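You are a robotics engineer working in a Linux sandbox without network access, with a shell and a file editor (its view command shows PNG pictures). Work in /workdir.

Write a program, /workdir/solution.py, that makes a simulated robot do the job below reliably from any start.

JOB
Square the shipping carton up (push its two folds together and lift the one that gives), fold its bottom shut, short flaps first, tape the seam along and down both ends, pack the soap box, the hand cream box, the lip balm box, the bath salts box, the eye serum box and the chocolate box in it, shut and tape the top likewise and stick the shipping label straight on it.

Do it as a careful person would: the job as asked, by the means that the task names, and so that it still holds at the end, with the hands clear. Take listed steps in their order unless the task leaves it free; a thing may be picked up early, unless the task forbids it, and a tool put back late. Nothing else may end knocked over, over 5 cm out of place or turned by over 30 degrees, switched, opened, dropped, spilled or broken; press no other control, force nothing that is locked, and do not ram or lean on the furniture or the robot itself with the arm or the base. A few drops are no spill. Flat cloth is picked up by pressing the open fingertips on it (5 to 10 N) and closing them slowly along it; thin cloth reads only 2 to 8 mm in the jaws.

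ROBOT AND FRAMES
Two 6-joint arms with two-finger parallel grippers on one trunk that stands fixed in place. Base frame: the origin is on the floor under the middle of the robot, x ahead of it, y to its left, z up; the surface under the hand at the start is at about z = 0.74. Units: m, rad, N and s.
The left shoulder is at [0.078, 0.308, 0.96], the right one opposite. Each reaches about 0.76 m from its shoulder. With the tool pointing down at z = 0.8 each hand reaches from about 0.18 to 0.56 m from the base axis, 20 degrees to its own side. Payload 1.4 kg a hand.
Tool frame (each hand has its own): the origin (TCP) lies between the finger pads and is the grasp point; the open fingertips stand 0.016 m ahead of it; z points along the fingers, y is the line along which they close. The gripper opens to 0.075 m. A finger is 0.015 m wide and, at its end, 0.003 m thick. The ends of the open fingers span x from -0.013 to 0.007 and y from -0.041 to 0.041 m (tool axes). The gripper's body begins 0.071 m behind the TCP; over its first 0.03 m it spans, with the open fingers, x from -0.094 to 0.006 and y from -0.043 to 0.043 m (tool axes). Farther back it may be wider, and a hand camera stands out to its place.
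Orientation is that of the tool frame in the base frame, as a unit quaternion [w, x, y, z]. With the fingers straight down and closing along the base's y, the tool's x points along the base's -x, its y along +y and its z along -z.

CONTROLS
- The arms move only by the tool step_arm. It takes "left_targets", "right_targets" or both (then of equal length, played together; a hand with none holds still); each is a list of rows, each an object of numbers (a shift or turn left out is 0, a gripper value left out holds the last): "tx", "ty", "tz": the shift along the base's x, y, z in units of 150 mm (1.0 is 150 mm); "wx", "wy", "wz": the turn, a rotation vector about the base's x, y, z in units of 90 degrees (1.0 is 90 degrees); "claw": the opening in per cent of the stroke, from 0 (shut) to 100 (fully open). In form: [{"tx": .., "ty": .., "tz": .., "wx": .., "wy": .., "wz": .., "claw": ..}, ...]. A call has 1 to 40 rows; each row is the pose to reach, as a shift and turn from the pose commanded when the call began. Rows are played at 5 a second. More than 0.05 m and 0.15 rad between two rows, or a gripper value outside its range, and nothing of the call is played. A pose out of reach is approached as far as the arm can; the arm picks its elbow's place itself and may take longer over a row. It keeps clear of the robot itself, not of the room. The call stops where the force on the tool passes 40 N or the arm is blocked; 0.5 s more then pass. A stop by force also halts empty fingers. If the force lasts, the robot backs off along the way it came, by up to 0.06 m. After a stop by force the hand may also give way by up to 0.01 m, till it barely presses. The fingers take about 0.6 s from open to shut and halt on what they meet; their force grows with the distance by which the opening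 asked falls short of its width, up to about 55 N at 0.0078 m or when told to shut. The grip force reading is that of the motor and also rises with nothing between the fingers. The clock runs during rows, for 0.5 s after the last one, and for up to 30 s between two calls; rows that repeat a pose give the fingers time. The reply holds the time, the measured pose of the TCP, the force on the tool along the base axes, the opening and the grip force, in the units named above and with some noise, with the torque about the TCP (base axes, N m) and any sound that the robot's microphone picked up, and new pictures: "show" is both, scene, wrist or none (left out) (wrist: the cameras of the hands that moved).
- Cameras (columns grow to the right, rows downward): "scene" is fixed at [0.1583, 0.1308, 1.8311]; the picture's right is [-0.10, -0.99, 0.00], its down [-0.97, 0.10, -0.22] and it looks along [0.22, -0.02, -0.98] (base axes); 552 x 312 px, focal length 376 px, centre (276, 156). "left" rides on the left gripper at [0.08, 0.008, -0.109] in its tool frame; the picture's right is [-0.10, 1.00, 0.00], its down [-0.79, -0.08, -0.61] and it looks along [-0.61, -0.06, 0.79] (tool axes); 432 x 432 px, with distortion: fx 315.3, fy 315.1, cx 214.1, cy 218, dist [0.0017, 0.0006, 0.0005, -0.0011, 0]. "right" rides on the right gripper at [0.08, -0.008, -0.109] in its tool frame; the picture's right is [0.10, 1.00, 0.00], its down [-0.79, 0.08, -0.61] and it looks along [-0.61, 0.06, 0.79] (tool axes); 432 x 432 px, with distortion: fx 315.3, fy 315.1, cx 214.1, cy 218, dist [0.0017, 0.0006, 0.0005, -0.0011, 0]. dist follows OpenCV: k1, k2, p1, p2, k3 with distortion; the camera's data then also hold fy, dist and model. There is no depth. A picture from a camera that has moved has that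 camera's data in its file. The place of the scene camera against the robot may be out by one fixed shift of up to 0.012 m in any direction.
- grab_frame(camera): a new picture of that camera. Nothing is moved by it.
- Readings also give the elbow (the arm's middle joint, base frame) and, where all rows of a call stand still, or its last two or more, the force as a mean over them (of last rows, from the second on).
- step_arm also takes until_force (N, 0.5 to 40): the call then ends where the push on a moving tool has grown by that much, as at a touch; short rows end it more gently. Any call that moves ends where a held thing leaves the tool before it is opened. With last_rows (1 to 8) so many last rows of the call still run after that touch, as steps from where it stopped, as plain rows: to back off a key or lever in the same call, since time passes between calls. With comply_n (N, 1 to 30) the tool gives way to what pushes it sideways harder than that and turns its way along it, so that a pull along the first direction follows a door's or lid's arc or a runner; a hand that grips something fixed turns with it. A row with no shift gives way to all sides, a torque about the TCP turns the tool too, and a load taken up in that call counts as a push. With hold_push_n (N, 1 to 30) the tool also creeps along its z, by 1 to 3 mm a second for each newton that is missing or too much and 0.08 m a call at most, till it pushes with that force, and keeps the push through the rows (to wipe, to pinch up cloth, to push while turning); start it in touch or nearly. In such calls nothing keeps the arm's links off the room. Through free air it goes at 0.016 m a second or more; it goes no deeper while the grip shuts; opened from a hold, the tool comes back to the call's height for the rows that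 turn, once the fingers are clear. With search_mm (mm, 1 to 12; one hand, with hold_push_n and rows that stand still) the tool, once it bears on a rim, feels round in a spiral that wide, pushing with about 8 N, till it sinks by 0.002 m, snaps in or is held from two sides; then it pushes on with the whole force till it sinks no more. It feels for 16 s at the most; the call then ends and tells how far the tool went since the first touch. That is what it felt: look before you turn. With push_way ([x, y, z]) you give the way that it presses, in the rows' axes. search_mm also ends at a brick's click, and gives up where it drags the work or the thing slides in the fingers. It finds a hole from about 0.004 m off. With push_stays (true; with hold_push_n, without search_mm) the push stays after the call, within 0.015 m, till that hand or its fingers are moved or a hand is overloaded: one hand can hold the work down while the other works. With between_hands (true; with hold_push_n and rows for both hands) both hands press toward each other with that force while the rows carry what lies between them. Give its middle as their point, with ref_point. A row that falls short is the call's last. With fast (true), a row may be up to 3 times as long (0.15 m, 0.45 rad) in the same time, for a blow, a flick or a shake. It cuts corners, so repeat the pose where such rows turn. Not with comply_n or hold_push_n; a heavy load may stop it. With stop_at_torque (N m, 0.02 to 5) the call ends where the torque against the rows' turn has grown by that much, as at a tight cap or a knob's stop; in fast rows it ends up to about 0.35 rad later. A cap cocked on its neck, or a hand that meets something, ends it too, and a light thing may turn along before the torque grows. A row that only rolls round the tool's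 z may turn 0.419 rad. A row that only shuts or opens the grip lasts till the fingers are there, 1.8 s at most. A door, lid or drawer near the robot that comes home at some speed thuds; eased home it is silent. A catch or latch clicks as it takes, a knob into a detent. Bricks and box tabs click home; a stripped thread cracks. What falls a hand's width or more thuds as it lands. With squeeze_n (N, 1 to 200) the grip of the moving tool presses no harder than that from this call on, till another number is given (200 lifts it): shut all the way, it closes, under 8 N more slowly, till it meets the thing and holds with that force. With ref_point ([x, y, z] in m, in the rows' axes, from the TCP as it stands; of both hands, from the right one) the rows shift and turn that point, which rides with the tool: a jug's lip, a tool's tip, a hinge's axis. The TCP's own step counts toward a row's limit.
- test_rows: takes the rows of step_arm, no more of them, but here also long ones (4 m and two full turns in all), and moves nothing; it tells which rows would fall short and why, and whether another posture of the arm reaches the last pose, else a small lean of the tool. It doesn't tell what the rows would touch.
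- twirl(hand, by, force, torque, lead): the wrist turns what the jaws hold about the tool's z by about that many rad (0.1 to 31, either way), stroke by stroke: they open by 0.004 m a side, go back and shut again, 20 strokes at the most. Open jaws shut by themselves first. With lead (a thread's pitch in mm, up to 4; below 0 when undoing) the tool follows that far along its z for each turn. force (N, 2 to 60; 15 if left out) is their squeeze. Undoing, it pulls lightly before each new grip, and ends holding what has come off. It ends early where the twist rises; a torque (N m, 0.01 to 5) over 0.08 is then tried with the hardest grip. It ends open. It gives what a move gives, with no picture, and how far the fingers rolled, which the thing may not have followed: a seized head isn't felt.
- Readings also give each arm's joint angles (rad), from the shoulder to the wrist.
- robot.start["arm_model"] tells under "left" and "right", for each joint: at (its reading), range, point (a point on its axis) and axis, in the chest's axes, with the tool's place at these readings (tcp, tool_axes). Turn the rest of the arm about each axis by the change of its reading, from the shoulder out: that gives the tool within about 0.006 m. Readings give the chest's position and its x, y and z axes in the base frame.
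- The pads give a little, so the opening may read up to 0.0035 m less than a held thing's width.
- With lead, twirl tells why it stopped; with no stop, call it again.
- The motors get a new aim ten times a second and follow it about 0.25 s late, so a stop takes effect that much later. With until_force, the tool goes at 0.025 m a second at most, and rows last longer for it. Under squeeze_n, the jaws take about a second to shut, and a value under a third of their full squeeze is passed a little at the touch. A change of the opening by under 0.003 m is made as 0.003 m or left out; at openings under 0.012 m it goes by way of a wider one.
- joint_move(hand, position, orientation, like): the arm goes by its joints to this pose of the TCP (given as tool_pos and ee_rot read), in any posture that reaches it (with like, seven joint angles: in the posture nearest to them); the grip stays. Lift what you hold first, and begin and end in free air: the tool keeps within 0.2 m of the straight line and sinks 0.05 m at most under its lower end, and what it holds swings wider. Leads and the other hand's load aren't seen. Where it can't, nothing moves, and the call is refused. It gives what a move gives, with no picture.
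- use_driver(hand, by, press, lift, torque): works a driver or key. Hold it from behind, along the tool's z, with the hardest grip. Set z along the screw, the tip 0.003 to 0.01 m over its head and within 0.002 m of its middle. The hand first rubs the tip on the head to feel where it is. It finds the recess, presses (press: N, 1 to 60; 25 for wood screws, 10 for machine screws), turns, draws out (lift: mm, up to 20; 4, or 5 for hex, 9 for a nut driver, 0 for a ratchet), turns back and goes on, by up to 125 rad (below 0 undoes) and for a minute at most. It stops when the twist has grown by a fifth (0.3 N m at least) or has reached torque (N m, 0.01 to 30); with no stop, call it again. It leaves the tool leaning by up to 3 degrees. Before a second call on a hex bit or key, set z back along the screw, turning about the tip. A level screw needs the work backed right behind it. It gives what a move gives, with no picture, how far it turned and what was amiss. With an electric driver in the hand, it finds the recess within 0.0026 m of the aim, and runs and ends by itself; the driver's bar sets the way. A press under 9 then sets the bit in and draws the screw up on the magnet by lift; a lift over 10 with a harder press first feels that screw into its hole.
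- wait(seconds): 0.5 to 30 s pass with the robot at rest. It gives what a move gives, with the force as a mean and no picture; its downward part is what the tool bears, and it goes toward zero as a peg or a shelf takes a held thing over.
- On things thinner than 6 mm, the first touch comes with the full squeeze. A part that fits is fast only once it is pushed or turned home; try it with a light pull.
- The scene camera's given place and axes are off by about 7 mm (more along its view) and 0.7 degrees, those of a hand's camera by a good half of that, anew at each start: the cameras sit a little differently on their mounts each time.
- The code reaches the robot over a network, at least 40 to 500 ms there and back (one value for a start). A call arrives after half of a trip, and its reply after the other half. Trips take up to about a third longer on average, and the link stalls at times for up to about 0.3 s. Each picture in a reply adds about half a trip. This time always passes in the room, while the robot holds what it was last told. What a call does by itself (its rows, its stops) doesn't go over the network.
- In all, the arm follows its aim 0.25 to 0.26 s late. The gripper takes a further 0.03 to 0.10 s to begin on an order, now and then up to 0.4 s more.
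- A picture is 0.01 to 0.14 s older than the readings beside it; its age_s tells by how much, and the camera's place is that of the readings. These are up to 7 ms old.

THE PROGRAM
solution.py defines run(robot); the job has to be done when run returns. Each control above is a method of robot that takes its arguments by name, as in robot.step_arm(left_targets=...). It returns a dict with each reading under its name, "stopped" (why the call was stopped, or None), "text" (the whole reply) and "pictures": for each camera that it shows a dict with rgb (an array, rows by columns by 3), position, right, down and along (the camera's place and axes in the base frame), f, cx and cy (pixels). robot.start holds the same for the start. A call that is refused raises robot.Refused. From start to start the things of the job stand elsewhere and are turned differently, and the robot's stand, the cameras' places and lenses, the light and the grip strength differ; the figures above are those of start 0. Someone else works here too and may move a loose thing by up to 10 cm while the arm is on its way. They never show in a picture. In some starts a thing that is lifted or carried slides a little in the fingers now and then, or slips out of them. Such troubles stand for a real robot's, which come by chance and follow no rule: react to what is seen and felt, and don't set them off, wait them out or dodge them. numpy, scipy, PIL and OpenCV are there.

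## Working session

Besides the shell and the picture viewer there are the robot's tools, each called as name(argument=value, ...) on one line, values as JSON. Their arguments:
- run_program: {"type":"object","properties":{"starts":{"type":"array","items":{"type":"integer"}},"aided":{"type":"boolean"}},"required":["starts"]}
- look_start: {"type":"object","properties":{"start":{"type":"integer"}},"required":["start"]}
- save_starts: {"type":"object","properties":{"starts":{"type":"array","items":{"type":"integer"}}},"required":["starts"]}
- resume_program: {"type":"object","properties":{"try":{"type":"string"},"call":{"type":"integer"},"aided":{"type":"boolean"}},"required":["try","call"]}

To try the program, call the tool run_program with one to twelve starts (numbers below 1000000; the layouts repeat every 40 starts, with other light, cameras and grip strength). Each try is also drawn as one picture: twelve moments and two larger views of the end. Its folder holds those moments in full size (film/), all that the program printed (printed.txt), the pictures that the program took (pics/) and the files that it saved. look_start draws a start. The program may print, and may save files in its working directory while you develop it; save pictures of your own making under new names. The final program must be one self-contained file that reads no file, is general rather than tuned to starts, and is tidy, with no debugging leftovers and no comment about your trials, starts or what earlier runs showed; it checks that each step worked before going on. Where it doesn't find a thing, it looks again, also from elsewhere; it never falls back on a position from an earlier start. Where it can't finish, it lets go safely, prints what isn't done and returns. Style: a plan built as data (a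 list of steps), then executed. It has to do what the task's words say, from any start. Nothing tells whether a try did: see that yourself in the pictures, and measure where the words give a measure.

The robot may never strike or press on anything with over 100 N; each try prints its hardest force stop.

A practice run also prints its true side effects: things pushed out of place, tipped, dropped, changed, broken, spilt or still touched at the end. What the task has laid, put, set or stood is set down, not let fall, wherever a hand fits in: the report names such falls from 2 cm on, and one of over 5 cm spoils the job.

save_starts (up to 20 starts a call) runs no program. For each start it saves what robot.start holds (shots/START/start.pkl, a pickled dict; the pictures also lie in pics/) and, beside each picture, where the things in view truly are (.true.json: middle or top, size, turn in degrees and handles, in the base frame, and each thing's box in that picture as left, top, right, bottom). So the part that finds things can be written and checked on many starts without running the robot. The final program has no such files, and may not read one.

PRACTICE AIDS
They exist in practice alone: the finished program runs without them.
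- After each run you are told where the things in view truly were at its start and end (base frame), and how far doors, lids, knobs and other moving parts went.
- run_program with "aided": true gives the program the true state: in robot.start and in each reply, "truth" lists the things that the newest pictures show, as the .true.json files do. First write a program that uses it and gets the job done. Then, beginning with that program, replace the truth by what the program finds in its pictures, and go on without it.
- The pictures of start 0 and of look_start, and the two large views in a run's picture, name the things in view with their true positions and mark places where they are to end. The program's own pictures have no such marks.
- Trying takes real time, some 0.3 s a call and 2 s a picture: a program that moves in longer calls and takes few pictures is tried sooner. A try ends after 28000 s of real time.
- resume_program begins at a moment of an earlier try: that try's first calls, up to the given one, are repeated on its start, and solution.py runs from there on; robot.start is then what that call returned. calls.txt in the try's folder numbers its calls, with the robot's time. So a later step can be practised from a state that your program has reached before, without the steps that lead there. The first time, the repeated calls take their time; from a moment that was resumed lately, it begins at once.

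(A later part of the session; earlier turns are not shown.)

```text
truly, parts that move: shipping carton back bottom flap turns from 90 (shut) to 0 (open) degrees: 0 at the start, -18.9 to 90.3 on the way, 89.8 at the end; shipping carton left bottom flap turns from 90 (shut) to 0 (open) degrees: 0 at the start, 0 to 139.1 on the way, 89.7 at the end; shipping carton right bottom flap turns from 90 (shut) to 0 (open) degrees: -0 at the start, -0 to 138.9 on the way, 89.7 at the end; shipping carton front bottom flap turns from 90 (shut) to 0 (open) degrees: 0 at the start, -0.2 to 90.3 on the way, 90 at the end; shipping carton left wall turns from 90 (shut) to 0 (open) degrees: 2 at the start, 2 to 135 on the way, 87.8 at the end; shipping carton back wall turns from 90 (shut) to 0 (open) degrees: 178 at the start, 45 to 178 on the way, 92.2 at the end; shipping carton left top flap turns from 90 (shut) to 0 (open) degrees: 0 at the start, -107.2 to 0 on the way, -63.2 at the end; shipping carton front top flap turns from 90 (shut) to 0 (open) degrees: 0 at the start, 0 to 5.5 on the way, 1.4 at the end
pack the hand cream box: that did not work
pack the hand cream box: the hand cream box does not lie flat
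pack the hand cream box: the hand cream box does not lie flat
pack the hand cream box: the hand cream box does not lie flat
FAILED pack the hand cream box

start 48: the program ran to its end; ended at 874 s after 318 calls; force stops 0; side effects: none; picture: runs/098_start48/film.png
truly, at the start (base frame, m): shipping carton middle [0.471, 0.225, 0.742], turned -83.0 degrees; soap box middle [0.407, 0.404, 0.754], turned -78.0 degrees; shipping carton inside top [0.43, 0.22, 0.818], turned -83.0 degrees; hand cream box middle [0.37, 0.532, 0.755], turned -74.0 degrees; lip balm box middle [0.522, 0.413, 0.752], turned -108.0 degrees; bath salts box middle [0.531, 0.547, 0.756], turned -106.0 degrees; eye serum box middle [0.625, 0.405, 0.756], turned -90.0 degrees; chocolate box middle [0.678, 0.489, 0.751], turned -66.0 degrees; shipping label middle [0.411, -0.317, 0.815], turned -89.0 degrees; shipping carton back bottom flap middle [0.404, 0.066, 0.751], turned to 0.0 degrees (shut 90.0, open 0.0); shipping carton back wall middle [0.49, 0.077, 0.751], turned to 178.0 degrees (shut 90.0, open 0.0); shipping carton front bottom flap middle [0.386, 0.215, 0.742], turned to 0.0 degrees (shut 90.0, open 0.0); blue tape gun middle [0.485, -0.108, 0.769], turned 0.0 degrees; shipping carton left bottom flap middle [0.385, 0.25, 0.748], turned to 0.0 degrees (shut 90.0, open 0.0); shipping carton back top flap middle [0.575, 0.087, 0.751], turned to 0.0 degrees (shut 90.0, open 0.0); shipping carton left wall middle [0.467, 0.26, 0.748], turned to 2.0 degrees (shut 90.0, open 0.0)
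truly, at the end (base frame, m): shipping carton middle [0.397, 0.04, 0.79], turned 119.0 degrees; soap box middle [0.465, 0.137, 0.761], turned -150.0 degrees; shipping carton inside top [0.464, 0.077, 0.748], turned 119.0 degrees; hand cream box middle [0.516, 0.052, 0.762], turned -150.0 degrees; lip balm box middle [0.522, 0.413, 0.752], turned -108.0 degrees; bath salts box middle [0.531, 0.547, 0.756], turned -106.0 degrees; eye serum box middle [0.625, 0.405, 0.756], turned -90.0 degrees; chocolate box middle [0.678, 0.489, 0.751], turned -66.0 degrees; shipping label middle [0.411, -0.317, 0.815], turned -89.0 degrees; shipping carton right top flap middle [0.392, 0.205, 0.85], turned to -65.1 degrees (shut 90.0, open 0.0); shipping carton front top flap middle [0.397, 0.04, 0.876], turned to 0.1 degrees (shut 90.0, open 0.0); shipping carton right wall middle [0.409, 0.175, 0.79], turned to 89.9 degrees (shut 90.0, open 0.0); label feeder middle [0.437, -0.317, 0.777], turned -89.0 degrees; blue tape gun middle [0.426, -0.144, 0.769], turned -26.0 degrees; shipping carton back top flap middle [0.531, 0.115, 0.876], turned to 0.2 degrees (shut 90.0, open 0.0); shipping carton right bottom flap middle [0.428, 0.141, 0.746], turned to 89.7 degrees (shut 90.0, open 0.0)
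truly, parts that move: shipping carton back bottom flap turns from 90 (shut) to 0 (open) degrees: 0 at the start, -18.2 to 90.3 on the way, 89.9 at the end; shipping carton back wall turns from 90 (shut) to 0 (open) degrees: 178 at the start, 45 to 178 on the way, 90.1 at the end; shipping carton front bottom flap turns from 90 (shut) to 0 (open) degrees: 0 at the start, -1.4 to 90.4 on the way, 90 at the end; shipping carton left bottom flap turns from 90 (shut) to 0 (open) degrees: 0 at the start, 0 to 138.9 on the way, 89.7 at the end; shipping carton back top flap turns from 90 (shut) to 0 (open) degrees: 0 at the start, -5.5 to 1 on the way, 0.2 at the end; shipping carton left wall turns from 90 (shut) to 0 (open) degrees: 2 at the start, 2 to 135 on the way, 89.9 at the end; shipping carton right bottom flap turns from 90 (shut) to 0 (open) degrees: -0 at the start, -0 to 139.5 on the way, 89.7 at the end; shipping carton left top flap turns from 90 (shut) to 0 (open) degrees: 0 at the start, -110.8 to 0 on the way, -65.2 at the end
pack the hand cream box: that did not work
pack the hand cream box: the hand cream box does not lie flat
pack the hand cream box: the hand cream box does not lie flat
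pack the hand cream box: the hand cream box does not lie flat
FAILED pack the hand cream box

start 50: the program ran to its end; ended at 298 s after 133 calls; force stops 0; side effects: none; picture: runs/098_start50/film.png
truly, at the start (base frame, m): shipping carton middle [0.386, -0.104, 0.742], turned -129.0 degrees; soap box middle [0.4, 0.11, 0.754], turned -135.0 degrees; shipping carton inside top [0.354, -0.078, 0.818], turned -129.0 degrees; hand cream box middle [0.495, 0.191, 0.755], turned -146.0 degrees; lip balm box middle [0.503, -0.005, 0.752], turned -122.0 degrees; bath salts box middle [0.597, 0.092, 0.756], turned -139.0 degrees; eye serum box middle [0.565, 0.022, 0.756], turned -126.0 degrees; chocolate box middle [0.704, -0.086, 0.751], turned -131.0 degrees; shipping carton back top flap middle [0.359, -0.275, 0.751], turned to 0.0 degrees (shut 90.0, open 0.0); shipping carton left bottom flap middle [0.345, -0.025, 0.748], turned to 0.0 degrees (shut 90.0, open 0.0); carton leaflet middle [0.577, -0.397, 0.873], turned -130.0 degrees; shipping carton back wall middle [0.292, -0.221, 0.751], turned to 178.0 degrees (shut 90.0, open 0.0); shipping carton front bottom flap middle [0.319, -0.05, 0.742], turned to 0.0 degrees (shut 90.0, open 0.0); shipping carton front top flap middle [0.454, -0.159, 0.742], turned to 0.0 degrees (shut 90.0, open 0.0); shipping carton left wall middle [0.409, -0.077, 0.748], turned to 2.0 degrees (shut 90.0, open 0.0); shipping carton left top flap middle [0.473, -0.129, 0.748], turned to 0.0 degrees (shut 90.0, open 0.0)
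truly, at the end (base frame, m): shipping carton middle [0.386, -0.104, 0.742], turned -129.0 degrees; soap box middle [0.4, 0.11, 0.754], turned -135.0 degrees; shipping carton inside top [0.354, -0.078, 0.818], turned -129.0 degrees; hand cream box middle [0.495, 0.191, 0.755], turned -146.0 degrees; lip balm box middle [0.503, -0.005, 0.752], turned -122.0 degrees; bath salts box middle [0.597, 0.092, 0.756], turned -139.0 degrees; eye serum box middle [0.565, 0.022, 0.756], turned -126.0 degrees; chocolate box middle [0.704, -0.086, 0.751], turned -131.0 degrees; shipping carton back bottom flap middle [0.225, -0.166, 0.751], turned to 0.0 degrees (shut 90.0, open 0.0); blue tape gun middle [0.151, -0.348, 0.769], turned -60.0 degrees; shipping carton back wall middle [0.292, -0.221, 0.751], turned to 178.0 degrees (shut 90.0, open 0.0); shipping carton back top flap middle [0.359, -0.275, 0.751], turned to 0.0 degrees (shut 90.0, open 0.0); shipping carton front bottom flap middle [0.319, -0.05, 0.742], turned to 0.0 degrees (shut 90.0, open 0.0); shipping carton left bottom flap middle [0.345, -0.025, 0.748], turned to 0.0 degrees (shut 90.0, open 0.0); shipping carton left wall middle [0.409, -0.077, 0.748], turned to 2.0 degrees (shut 90.0, open 0.0); shipping carton front top flap middle [0.454, -0.159, 0.742], turned to 0.0 degrees (shut 90.0, open 0.0)
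truly, parts that move: shipping carton back top flap turns from 90 (shut) to 0 (open) degrees: 0 at the start, 0 to 0 on the way, 0 at the end; shipping carton left bottom flap turns from 90 (shut) to 0 (open) degrees: 0 at the start, 0 to 0 on the way, 0 at the end; shipping carton back wall turns from 90 (shut) to 0 (open) degrees: 178 at the start, 178 to 178 on the way, 178 at the end; shipping carton front bottom flap turns from 90 (shut) to 0 (open) degrees: 0 at the start, 0 to 0 on the way, 0 at the end; shipping carton front top flap turns from 90 (shut) to 0 (open) degrees: 0 at the start, 0 to 0 on the way, 0 at the end; shipping carton left wall turns from 90 (shut) to 0 (open) degrees: 2 at the start, 2 to 2 on the way, 2 at the end; shipping carton left top flap turns from 90 (shut) to 0 (open) degrees: 0 at the start, 0 to 0 on the way, 0 at the end; shipping carton back bottom flap turns from 90 (shut) to 0 (open) degrees: 0 at the start, 0 to 0 on the way, 0 at the end
find the things: not all the things are to be seen
find the things: not all the things are to be seen
find the things: not all the things are to be seen
find the things: not all the things are to be seen
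FAILED find the things

start 52: the program ran to its end; ended at 953 s after 378 calls; force stops 0; side effects: none; picture: runs/098_start52/film.png
truly, at the start (base frame, m): shipping carton middle [0.48, 0.234, 0.742], turned -75.0 degrees; soap box middle [0.419, 0.403, 0.754], turned -89.0 degrees; shipping carton inside top [0.44, 0.223, 0.818], turned -75.0 degrees; hand cream box middle [0.508, 0.593, 0.755], turned -91.0 degrees; lip balm box middle [0.525, 0.425, 0.752], turned -82.0 degrees; bath salts box middle [0.494, 0.513, 0.756], turned -88.0 degrees; eye serum box middle [0.633, 0.438, 0.756], turned -110.0 degrees; chocolate box middle [0.619, 0.522, 0.751], turned -103.0 degrees; shipping carton left bottom flap middle [0.392, 0.247, 0.748], turned to 0.0 degrees (shut 90.0, open 0.0); shipping carton back bottom flap middle [0.435, 0.067, 0.751], turned to 0.0 degrees (shut 90.0, open 0.0); shipping carton left wall middle [0.471, 0.268, 0.748], turned to 2.0 degrees (shut 90.0, open 0.0); shipping carton right bottom flap middle [0.447, 0.034, 0.744], turned to -0.0 degrees (shut 90.0, open 0.0); shipping carton front bottom flap middle [0.397, 0.212, 0.742], turned to 0.0 degrees (shut 90.0, open 0.0); shipping carton left top flap middle [0.551, 0.288, 0.748], turned to 0.0 degrees (shut 90.0, open 0.0); shipping carton back wall middle [0.518, 0.089, 0.751], turned to 178.0 degrees (shut 90.0, open 0.0); shipping carton front top flap middle [0.564, 0.255, 0.742], turned to 0.0 degrees (shut 90.0, open 0.0)
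truly, at the end (base frame, m): shipping carton middle [0.388, 0.045, 0.79], turned 117.0 degrees; soap box middle [0.464, 0.138, 0.761], turned -152.0 degrees; shipping carton inside top [0.456, 0.079, 0.748], turned 117.0 degrees; hand cream box middle [0.508, 0.051, 0.762], turned -152.0 degrees; lip balm box middle [0.525, 0.425, 0.752], turned -82.0 degrees; bath salts box middle [0.494, 0.513, 0.756], turned -88.0 degrees; eye serum box middle [0.633, 0.438, 0.756], turned -110.0 degrees; chocolate box middle [0.619, 0.522, 0.751], turned -103.0 degrees; shipping label middle [0.559, -0.322, 0.815], turned -76.0 degrees; shipping carton right top flap middle [0.391, 0.21, 0.85], turned to -65.5 degrees (shut 90.0, open 0.0); shipping carton front top flap middle [0.388, 0.045, 0.876], turned to 1.4 degrees (shut 90.0, open 0.0); shipping carton right wall middle [0.406, 0.179, 0.79], turned to 90.0 degrees (shut 90.0, open 0.0); blue tape gun middle [0.38, -0.291, 0.769], turned -87.0 degrees; shipping carton back top flap middle [0.525, 0.113, 0.876], turned to 0.9 degrees (shut 90.0, open 0.0); shipping carton right bottom flap middle [0.423, 0.145, 0.746], turned to 89.8 degrees (shut 90.0, open 0.0); shipping carton front bottom flap middle [0.422, 0.062, 0.742], turned to 90.1 degrees (shut 90.0, open 0.0)
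truly, parts that move: shipping carton left bottom flap turns from 90 (shut) to 0 (open) degrees: 0 at the start, 0 to 139 on the way, 89.8 at the end; shipping carton back bottom flap turns from 90 (shut) to 0 (open) degrees: 0 at the start, -19.2 to 90.3 on the way, 89.9 at the end; shipping carton left wall turns from 90 (shut) to 0 (open) degrees: 2 at the start, 2 to 135 on the way, 90 at the end; shipping carton right bottom flap turns from 90 (shut) to 0 (open) degrees: -0 at the start, -0 to 138.9 on the way, 89.8 at the end; shipping carton front bottom flap turns from 90 (shut) to 0 (open) degrees: 0 at the start, -0.8 to 90.4 on the way, 90.1 at the end; shipping carton left top flap turns from 90 (shut) to 0 (open) degrees: 0 at the start, -110.7 to 0 on the way, -65.1 at the end; shipping carton back wall turns from 90 (shut) to 0 (open) degrees: 178 at the start, 45 to 178 on the way, 90 at the end; shipping carton front top flap turns from 90 (shut) to 0 (open) degrees: 0 at the start, 0 to 3.6 on the way, 1.4 at the end
pack the hand cream box: that did not work
pack the hand cream box: the hand cream box does not lie flat
pack the hand cream box: the hand cream box does not lie flat
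pack the hand cream box: the hand cream box does not lie flat
FAILED pack the hand cream box

start 55: the program ran to its end; ended at 899 s after 356 calls; force stops 0; side effects: none; picture: runs/098_start55/film.png
truly, at the start (base frame, m): shipping carton middle [0.474, -0.001, 0.742], turned -87.0 degrees; soap box middle [0.265, 0.207, 0.754], turned -117.0 degrees; shipping carton inside top [0.432, -0.003, 0.818], turned -87.0 degrees; hand cream box middle [0.34, 0.381, 0.755], turned -105.0 degrees; lip balm box middle [0.412, 0.208, 0.752], turned -79.0 degrees; bath salts box middle [0.415, 0.282, 0.756], turned -72.0 degrees; eye serum box middle [0.524, 0.17, 0.756], turned -84.0 degrees; chocolate box middle [0.6, 0.3, 0.751], turned -107.0 degrees; shipping label middle [0.38, -0.522, 0.815], turned -84.0 degrees; shipping carton back bottom flap middle [0.395, -0.155, 0.751], turned to 0.0 degrees (shut 90.0, open 0.0); shipping carton front bottom flap middle [0.387, -0.005, 0.742], turned to 0.0 degrees (shut 90.0, open 0.0); shipping carton left bottom flap middle [0.39, 0.03, 0.748], turned to 0.0 degrees (shut 90.0, open 0.0); shipping carton back wall middle [0.481, -0.15, 0.751], turned to 178.0 degrees (shut 90.0, open 0.0); shipping carton left wall middle [0.472, 0.035, 0.748], turned to 2.0 degrees (shut 90.0, open 0.0); shipping carton back top flap middle [0.567, -0.146, 0.751], turned to 0.0 degrees (shut 90.0, open 0.0); shipping carton front top flap middle [0.56, 0.004, 0.742], turned to 0.0 degrees (shut 90.0, open 0.0)
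truly, at the end (base frame, m): shipping carton middle [0.502, 0.049, 0.864], turned 93.0 degrees; soap box middle [0.462, 0.383, 0.754], turned -89.0 degrees; shipping carton inside top [0.426, 0.045, 0.906], turned 93.0 degrees; hand cream box middle [0.34, 0.381, 0.755], turned -105.0 degrees; lip balm box middle [0.306, 0.293, 0.752], turned -90.0 degrees; bath salts box middle [0.415, 0.282, 0.756], turned -72.0 degrees; chocolate box middle [0.6, 0.3, 0.751], turned -107.0 degrees; shipping label middle [0.38, -0.522, 0.815], turned -84.0 degrees; shipping carton right bottom flap middle [0.42, 0.121, 0.908], turned to 89.9 degrees (shut 90.0, open 0.0); shipping carton back bottom flap middle [0.387, 0.049, 0.912], turned to 90.0 degrees (shut 90.0, open 0.0); shipping carton back wall middle [0.349, 0.046, 0.864], turned to 92.6 degrees (shut 90.0, open 0.0); shipping carton right wall middle [0.419, 0.16, 0.864], turned to 87.4 degrees (shut 90.0, open 0.0); shipping carton left bottom flap middle [0.432, -0.026, 0.908], turned to 89.9 degrees (shut 90.0, open 0.0); shipping carton left wall middle [0.432, -0.064, 0.864], turned to 87.4 degrees (shut 90.0, open 0.0); shipping carton front bottom flap middle [0.464, 0.047, 0.912], turned to 90.2 degrees (shut 90.0, open 0.0); shipping carton right top flap middle [0.419, 0.159, 0.782], turned to 0.2 degrees (shut 90.0, open 0.0)
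truly, parts that move: shipping carton back bottom flap turns from 90 (shut) to 0 (open) degrees: 0 at the start, -20 to 90.3 on the way, 90 at the end; shipping carton front bottom flap turns from 90 (shut) to 0 (open) degrees: 0 at the start, -0.4 to 90.3 on the way, 90.2 at the end; shipping carton left bottom flap turns from 90 (shut) to 0 (open) degrees: 0 at the start, 0 to 139.7 on the way, 89.9 at the end; shipping carton back wall turns from 90 (shut) to 0 (open) degrees: 178 at the start, 45 to 178 on the way, 92.6 at the end; shipping carton left wall turns from 90 (shut) to 0 (open) degrees: 2 at the start, 2 to 135 on the way, 87.4 at the end; shipping carton back top flap turns from 90 (shut) to 0 (open) degrees: 0 at the start, -1.3 to 1.4 on the way, -0.2 at the end; shipping carton front top flap turns from 90 (shut) to 0 (open) degrees: 0 at the start, -0.3 to 1.5 on the way, 1 at the end; shipping carton right bottom flap turns from 90 (shut) to 0 (open) degrees: -0 at the start, -0 to 138.3 on the way, 89.9 at the end
clear the spot to work at: the eye serum box is not between the fingers
turn the carton round: the carton does not come to the spot
turn the carton round: the move was stopped: stopped in row 1 (right hand): the held thing left the tool; the commanded pose is now the measured one
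turn the carton round: the tape gun is not to be seen
turn the carton round: the tape gun is not to be seen
FAILED turn the carton round

start 57: the program ran to its end; ended at 1381 s after 458 calls; force stops 0; side effects: none; picture: runs/098_start57/film.png
truly, at the start (base frame, m): shipping carton middle [0.498, -0.02, 0.742], turned -84.0 degrees; soap box middle [0.394, 0.202, 0.754], turned -84.0 degrees; shipping carton inside top [0.456, -0.024, 0.818], turned -84.0 degrees; hand cream box middle [0.386, 0.358, 0.755], turned -70.0 degrees; lip balm box middle [0.506, 0.174, 0.752], turned -75.0 degrees; bath salts box middle [0.502, 0.301, 0.756], turned -65.0 degrees; eye serum box middle [0.644, 0.183, 0.756], turned -75.0 degrees; chocolate box middle [0.616, 0.339, 0.751], turned -93.0 degrees; shipping label middle [0.487, -0.523, 0.815], turned -91.0 degrees; shipping carton back bottom flap middle [0.427, -0.178, 0.751], turned to 0.0 degrees (shut 90.0, open 0.0); shipping carton front bottom flap middle [0.412, -0.029, 0.742], turned to 0.0 degrees (shut 90.0, open 0.0); shipping carton left bottom flap middle [0.412, 0.007, 0.748], turned to 0.0 degrees (shut 90.0, open 0.0); shipping carton back wall middle [0.513, -0.169, 0.751], turned to 178.0 degrees (shut 90.0, open 0.0); shipping carton left wall middle [0.494, 0.015, 0.748], turned to 2.0 degrees (shut 90.0, open 0.0); shipping carton back top flap middle [0.599, -0.16, 0.751], turned to 0.0 degrees (shut 90.0, open 0.0); shipping carton front top flap middle [0.584, -0.011, 0.742], turned to 0.0 degrees (shut 90.0, open 0.0)
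truly, at the end (base frame, m): shipping carton middle [0.507, 0.041, 0.864], turned 92.0 degrees; shipping carton inside top [0.43, 0.039, 0.906], turned 92.0 degrees; hand cream box middle [0.386, 0.358, 0.755], turned -70.0 degrees; lip balm box middle [0.388, 0.43, 0.752], turned -70.0 degrees; eye serum box middle [0.404, 0.294, 0.756], turned -70.0 degrees; chocolate box middle [0.616, 0.339, 0.751], turned -93.0 degrees; shipping label middle [0.487, -0.523, 0.815], turned -91.0 degrees; shipping carton right bottom flap middle [0.426, 0.116, 0.908], turned to 89.7 degrees (shut 90.0, open 0.0); shipping carton back bottom flap middle [0.391, 0.044, 0.912], turned to 89.7 degrees (shut 90.0, open 0.0); shipping carton back wall middle [0.353, 0.043, 0.864], turned to 92.6 degrees (shut 90.0, open 0.0); shipping carton right wall middle [0.427, 0.154, 0.864], turned to 87.4 degrees (shut 90.0, open 0.0); shipping carton left bottom flap middle [0.433, -0.031, 0.908], turned to 89.7 degrees (shut 90.0, open 0.0); shipping carton left wall middle [0.433, -0.07, 0.864], turned to 87.4 degrees (shut 90.0, open 0.0); shipping carton front bottom flap middle [0.468, 0.04, 0.912], turned to 90.0 degrees (shut 90.0, open 0.0); shipping carton back top flap middle [0.353, 0.043, 0.778], turned to 0.1 degrees (shut 90.0, open 0.0); shipping carton right top flap middle [0.427, 0.154, 0.782], turned to 0.2 degrees (shut 90.0, open 0.0)
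truly, parts that move: shipping carton back bottom flap turns from 90 (shut) to 0 (open) degrees: 0 at the start, -19.5 to 90.3 on the way, 89.7 at the end; shipping carton front bottom flap turns from 90 (shut) to 0 (open) degrees: 0 at the start, 0 to 90.3 on the way, 90 at the end; shipping carton left bottom flap turns from 90 (shut) to 0 (open) degrees: 0 at the start, 0 to 139.7 on the way, 89.7 at the end; shipping carton back wall turns from 90 (shut) to 0 (open) degrees: 178 at the start, 45 to 178 on the way, 92.6 at the end; shipping carton left wall turns from 90 (shut) to 0 (open) degrees: 2 at the start, 2 to 135 on the way, 87.4 at the end; shipping carton back top flap turns from 90 (shut) to 0 (open) degrees: 0 at the start, -0.9 to 1.3 on the way, 0.1 at the end; shipping carton front top flap turns from 90 (shut) to 0 (open) degrees: 0 at the start, 0 to 1.4 on the way, 1.2 at the end; shipping carton right bottom flap turns from 90 (shut) to 0 (open) degrees: -0 at the start, -0 to 138.6 on the way, 89.7 at the end
clear the spot to work at: the eye serum box is not between the fingers
turn the carton round: the carton does not come to the spot
turn the carton round: the carton does not come to the spot
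turn the carton round: the carton does not come to the spot
turn the carton round: the carton does not come to the spot
FAILED turn the carton round

start 63: the program ran to its end; ended at 940 s after 361 calls; force stops 0; side effects: none; picture: runs/098_start63/film.png
truly, at the start (base frame, m): shipping carton middle [0.485, 0.01, 0.742], turned -90.0 degrees; soap box middle [0.39, 0.21, 0.754], turned -86.0 degrees; shipping carton inside top [0.443, 0.01, 0.818], turned -90.0 degrees; hand cream box middle [0.39, 0.305, 0.755], turned -95.0 degrees; lip balm box middle [0.512, 0.21, 0.752], turned -93.0 degrees; bath salts box middle [0.512, 0.305, 0.756], turned -84.0 degrees; eye serum box middle [0.634, 0.21, 0.756], turned -88.0 degrees; chocolate box middle [0.634, 0.305, 0.751], turned -94.0 degrees; shipping label middle [0.47, -0.51, 0.815], turned -90.0 degrees; shipping carton back bottom flap middle [0.399, -0.14, 0.751], turned to 0.0 degrees (shut 90.0, open 0.0); shipping carton front bottom flap middle [0.399, 0.01, 0.742], turned to 0.0 degrees (shut 90.0, open 0.0); shipping carton back wall middle [0.485, -0.14, 0.751], turned to 178.0 degrees (shut 90.0, open 0.0); shipping carton left bottom flap middle [0.403, 0.045, 0.748], turned to 0.0 degrees (shut 90.0, open 0.0); shipping carton left wall middle [0.485, 0.045, 0.748], turned to 2.0 degrees (shut 90.0, open 0.0); shipping carton back top flap middle [0.571, -0.14, 0.751], turned to 0.0 degrees (shut 90.0, open 0.0); shipping carton front top flap middle [0.571, 0.01, 0.742], turned to 0.0 degrees (shut 90.0, open 0.0)
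truly, at the end (base frame, m): shipping carton middle [0.386, -0.015, 0.79], turned 116.0 degrees; soap box middle [0.461, 0.077, 0.761], turned -153.0 degrees; shipping carton inside top [0.455, 0.019, 0.748], turned 116.0 degrees; hand cream box middle [0.51, -0.016, 0.762], turned -152.0 degrees; lip balm box middle [0.512, 0.399, 0.752], turned -89.0 degrees; bath salts box middle [0.512, 0.305, 0.756], turned -84.0 degrees; eye serum box middle [0.608, 0.398, 0.756], turned -90.0 degrees; chocolate box middle [0.634, 0.305, 0.751], turned -94.0 degrees; shipping label middle [0.47, -0.51, 0.815], turned -90.0 degrees; shipping carton right top flap middle [0.391, 0.15, 0.851], turned to -64.6 degrees (shut 90.0, open 0.0); shipping carton front top flap middle [0.386, -0.015, 0.876], turned to -0.2 degrees (shut 90.0, open 0.0); shipping carton right wall middle [0.406, 0.119, 0.79], turned to 90.5 degrees (shut 90.0, open 0.0); blue tape gun middle [0.366, -0.343, 0.769], turned -85.0 degrees; shipping carton left top flap middle [0.519, -0.114, 0.851], turned to -64.6 degrees (shut 90.0, open 0.0); shipping carton right bottom flap middle [0.423, 0.084, 0.745], turned to 89.7 degrees (shut 90.0, open 0.0); shipping carton back top flap middle [0.526, 0.052, 0.876], turned to -1.5 degrees (shut 90.0, open 0.0)
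truly, parts that move: shipping carton back bottom flap turns from 90 (shut) to 0 (open) degrees: 0 at the start, -19.9 to 90.3 on the way, 90 at the end; shipping carton front bottom flap turns from 90 (shut) to 0 (open) degrees: 0 at the start, -1.4 to 90.3 on the way, 90 at the end; shipping carton back wall turns from 90 (shut) to 0 (open) degrees: 178 at the start, 45 to 178 on the way, 89.5 at the end; shipping carton left bottom flap turns from 90 (shut) to 0 (open) degrees: 0 at the start, 0 to 139.1 on the way, 89.7 at the end; shipping carton left wall turns from 90 (shut) to 0 (open) degrees: 2 at the start, 2 to 135 on the way, 90.5 at the end; shipping carton back top flap turns from 90 (shut) to 0 (open) degrees: 0 at the start, -4.1 to 1.4 on the way, -1.5 at the end; shipping carton front top flap turns from 90 (shut) to 0 (open) degrees: 0 at the start, -1.5 to 1.3 on the way, -0.2 at the end; shipping carton right bottom flap turns from 90 (shut) to 0 (open) degrees: -0 at the start, -0 to 139 on the way, 89.7 at the end
pack the hand cream box: that did not work
pack the hand cream box: the hand cream box does not lie flat
pack the hand cream box: the hand cream box does not lie flat
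pack the hand cream box: the hand cream box does not lie flat
FAILED pack the hand cream box

start 66: the program ran to its end; ended at 311 s after 126 calls; force stops 1, the hardest at 40 N; side effects: none; picture: runs/098_start66/film.png
truly, at the start (base frame, m): soap box middle [0.231, 0.371, 0.754], turned -85.0 degrees; shipping carton inside top [0.391, 0.23, 0.818], turned -118.0 degrees; hand cream box middle [0.229, 0.472, 0.755], turned -83.0 degrees; lip balm box middle [0.391, 0.449, 0.752], turned -89.0 degrees; bath salts box middle [0.356, 0.513, 0.756], turned -91.0 degrees; eye serum box middle [0.516, 0.458, 0.756], turned -71.0 degrees; chocolate box middle [0.454, 0.565, 0.751], turned -91.0 degrees; shipping label middle [0.32, -0.317, 0.815], turned -89.0 degrees; shipping carton right bottom flap middle [0.268, 0.086, 0.744], turned to -0.0 degrees (shut 90.0, open 0.0); shipping carton right wall middle [0.34, 0.047, 0.744], turned to 2.0 degrees (shut 90.0, open 0.0); shipping carton back bottom flap middle [0.281, 0.119, 0.751], turned to 0.0 degrees (shut 90.0, open 0.0); shipping carton back wall middle [0.357, 0.078, 0.751], turned to 178.0 degrees (shut 90.0, open 0.0); shipping carton back top flap middle [0.433, 0.037, 0.751], turned to 0.0 degrees (shut 90.0, open 0.0); flat cocoa foundation bottle middle [0.38, 0.76, 0.787], turned -99.0 degrees; blue tape gun middle [0.395, -0.17, 0.769], turned -2.0 degrees; shipping carton front bottom flap middle [0.352, 0.251, 0.742], turned to 0.0 degrees (shut 90.0, open 0.0)
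truly, at the end (base frame, m): shipping carton middle [0.478, 0.061, 0.742], turned 156.0 degrees; soap box middle [0.231, 0.371, 0.754], turned -85.0 degrees; shipping carton inside top [0.495, 0.1, 0.818], turned 156.0 degrees; hand cream box middle [0.229, 0.472, 0.755], turned -83.0 degrees; lip balm box middle [0.391, 0.449, 0.752], turned -89.0 degrees; bath salts box middle [0.356, 0.513, 0.756], turned -91.0 degrees; eye serum box middle [0.516, 0.458, 0.756], turned -71.0 degrees; chocolate box middle [0.454, 0.565, 0.751], turned -91.0 degrees; shipping label middle [0.32, -0.317, 0.815], turned -89.0 degrees; shipping carton back wall middle [0.373, 0.108, 0.842], turned to 139.9 degrees (shut 90.0, open 0.0); shipping carton back bottom flap middle [0.408, 0.186, 0.841], turned to 1.5 degrees (shut 90.0, open 0.0); shipping carton right wall middle [0.324, 0.129, 0.791], turned to 40.1 degrees (shut 90.0, open 0.0); shipping carton right bottom flap middle [0.357, 0.205, 0.79], turned to -0.7 degrees (shut 90.0, open 0.0); shipping carton back top flap middle [0.338, 0.029, 0.843], turned to -1.0 degrees (shut 90.0, open 0.0); shipping carton right top flap middle [0.291, 0.054, 0.791], turned to 0.8 degrees (shut 90.0, open 0.0); label feeder middle [0.346, -0.317, 0.777], turned -89.0 degrees
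truly, parts that move: shipping carton right bottom flap turns from 90 (shut) to 0 (open) degrees: -0 at the start, -0.7 to -0 on the way, -0.7 at the end; shipping carton right wall turns from 90 (shut) to 0 (open) degrees: 2 at the start, 2 to 70 on the way, 40.1 at the end; shipping carton back bottom flap turns from 90 (shut) to 0 (open) degrees: 0 at the start, -1.1 to 2.8 on the way, 1.5 at the end; shipping carton back wall turns from 90 (shut) to 0 (open) degrees: 178 at the start, 103 to 178 on the way, 139.9 at the end; shipping carton back top flap turns from 90 (shut) to 0 (open) degrees: 0 at the start, -1.3 to 0.1 on the way, -1 at the end; shipping carton front bottom flap turns from 90 (shut) to 0 (open) degrees: 0 at the start, 0 to 2 on the way, 1.3 at the end; shipping carton left bottom flap turns from 90 (shut) to 0 (open) degrees: 0 at the start, -0.8 to 0 on the way, -0.8 at the end; shipping carton left wall turns from 90 (shut) to 0 (open) degrees: 2 at the start, 2 to 77 on the way, 57.2 at the end
square the carton up: the move was stopped: stopped in row 14 (left hand): the force on the tool passed its limit at 40 N (the readings are from after the stop); the commanded pose is now the measured one
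withdraw: the carton does not stand as it should
square the carton up: a finger did not get down to the table
withdraw: the carton does not stand as it should
square the carton up: the carton does not stand as it should
withdraw: the carton does not stand as it should
square the carton up: a finger did not get down to the table
withdraw: the carton does not stand as it should
FAILED square the carton up
```

```bash
cd /workdir; wc -l src/*; ls runs | tail -15
```

```text
   101 src/a_base.py
   304 src/b_rig.py
   245 src/c_vision.py
   163 src/d_things.py
   157 src/e_job.py
   261 src/f_fold.py
   284 src/g_tape.py
    63 src/h_turn.py
   273 src/i_pack.py
   125 src/j_label.py
   102 src/y_plan.py
   105 src/z_dev.py
  2183 total
096_start53
096_start84
097_start53
097_start84
097_start99
098_start41
098_start45
098_start46
098_start48
098_start50
098_start52
098_start55
098_start57
098_start63
098_start66
```

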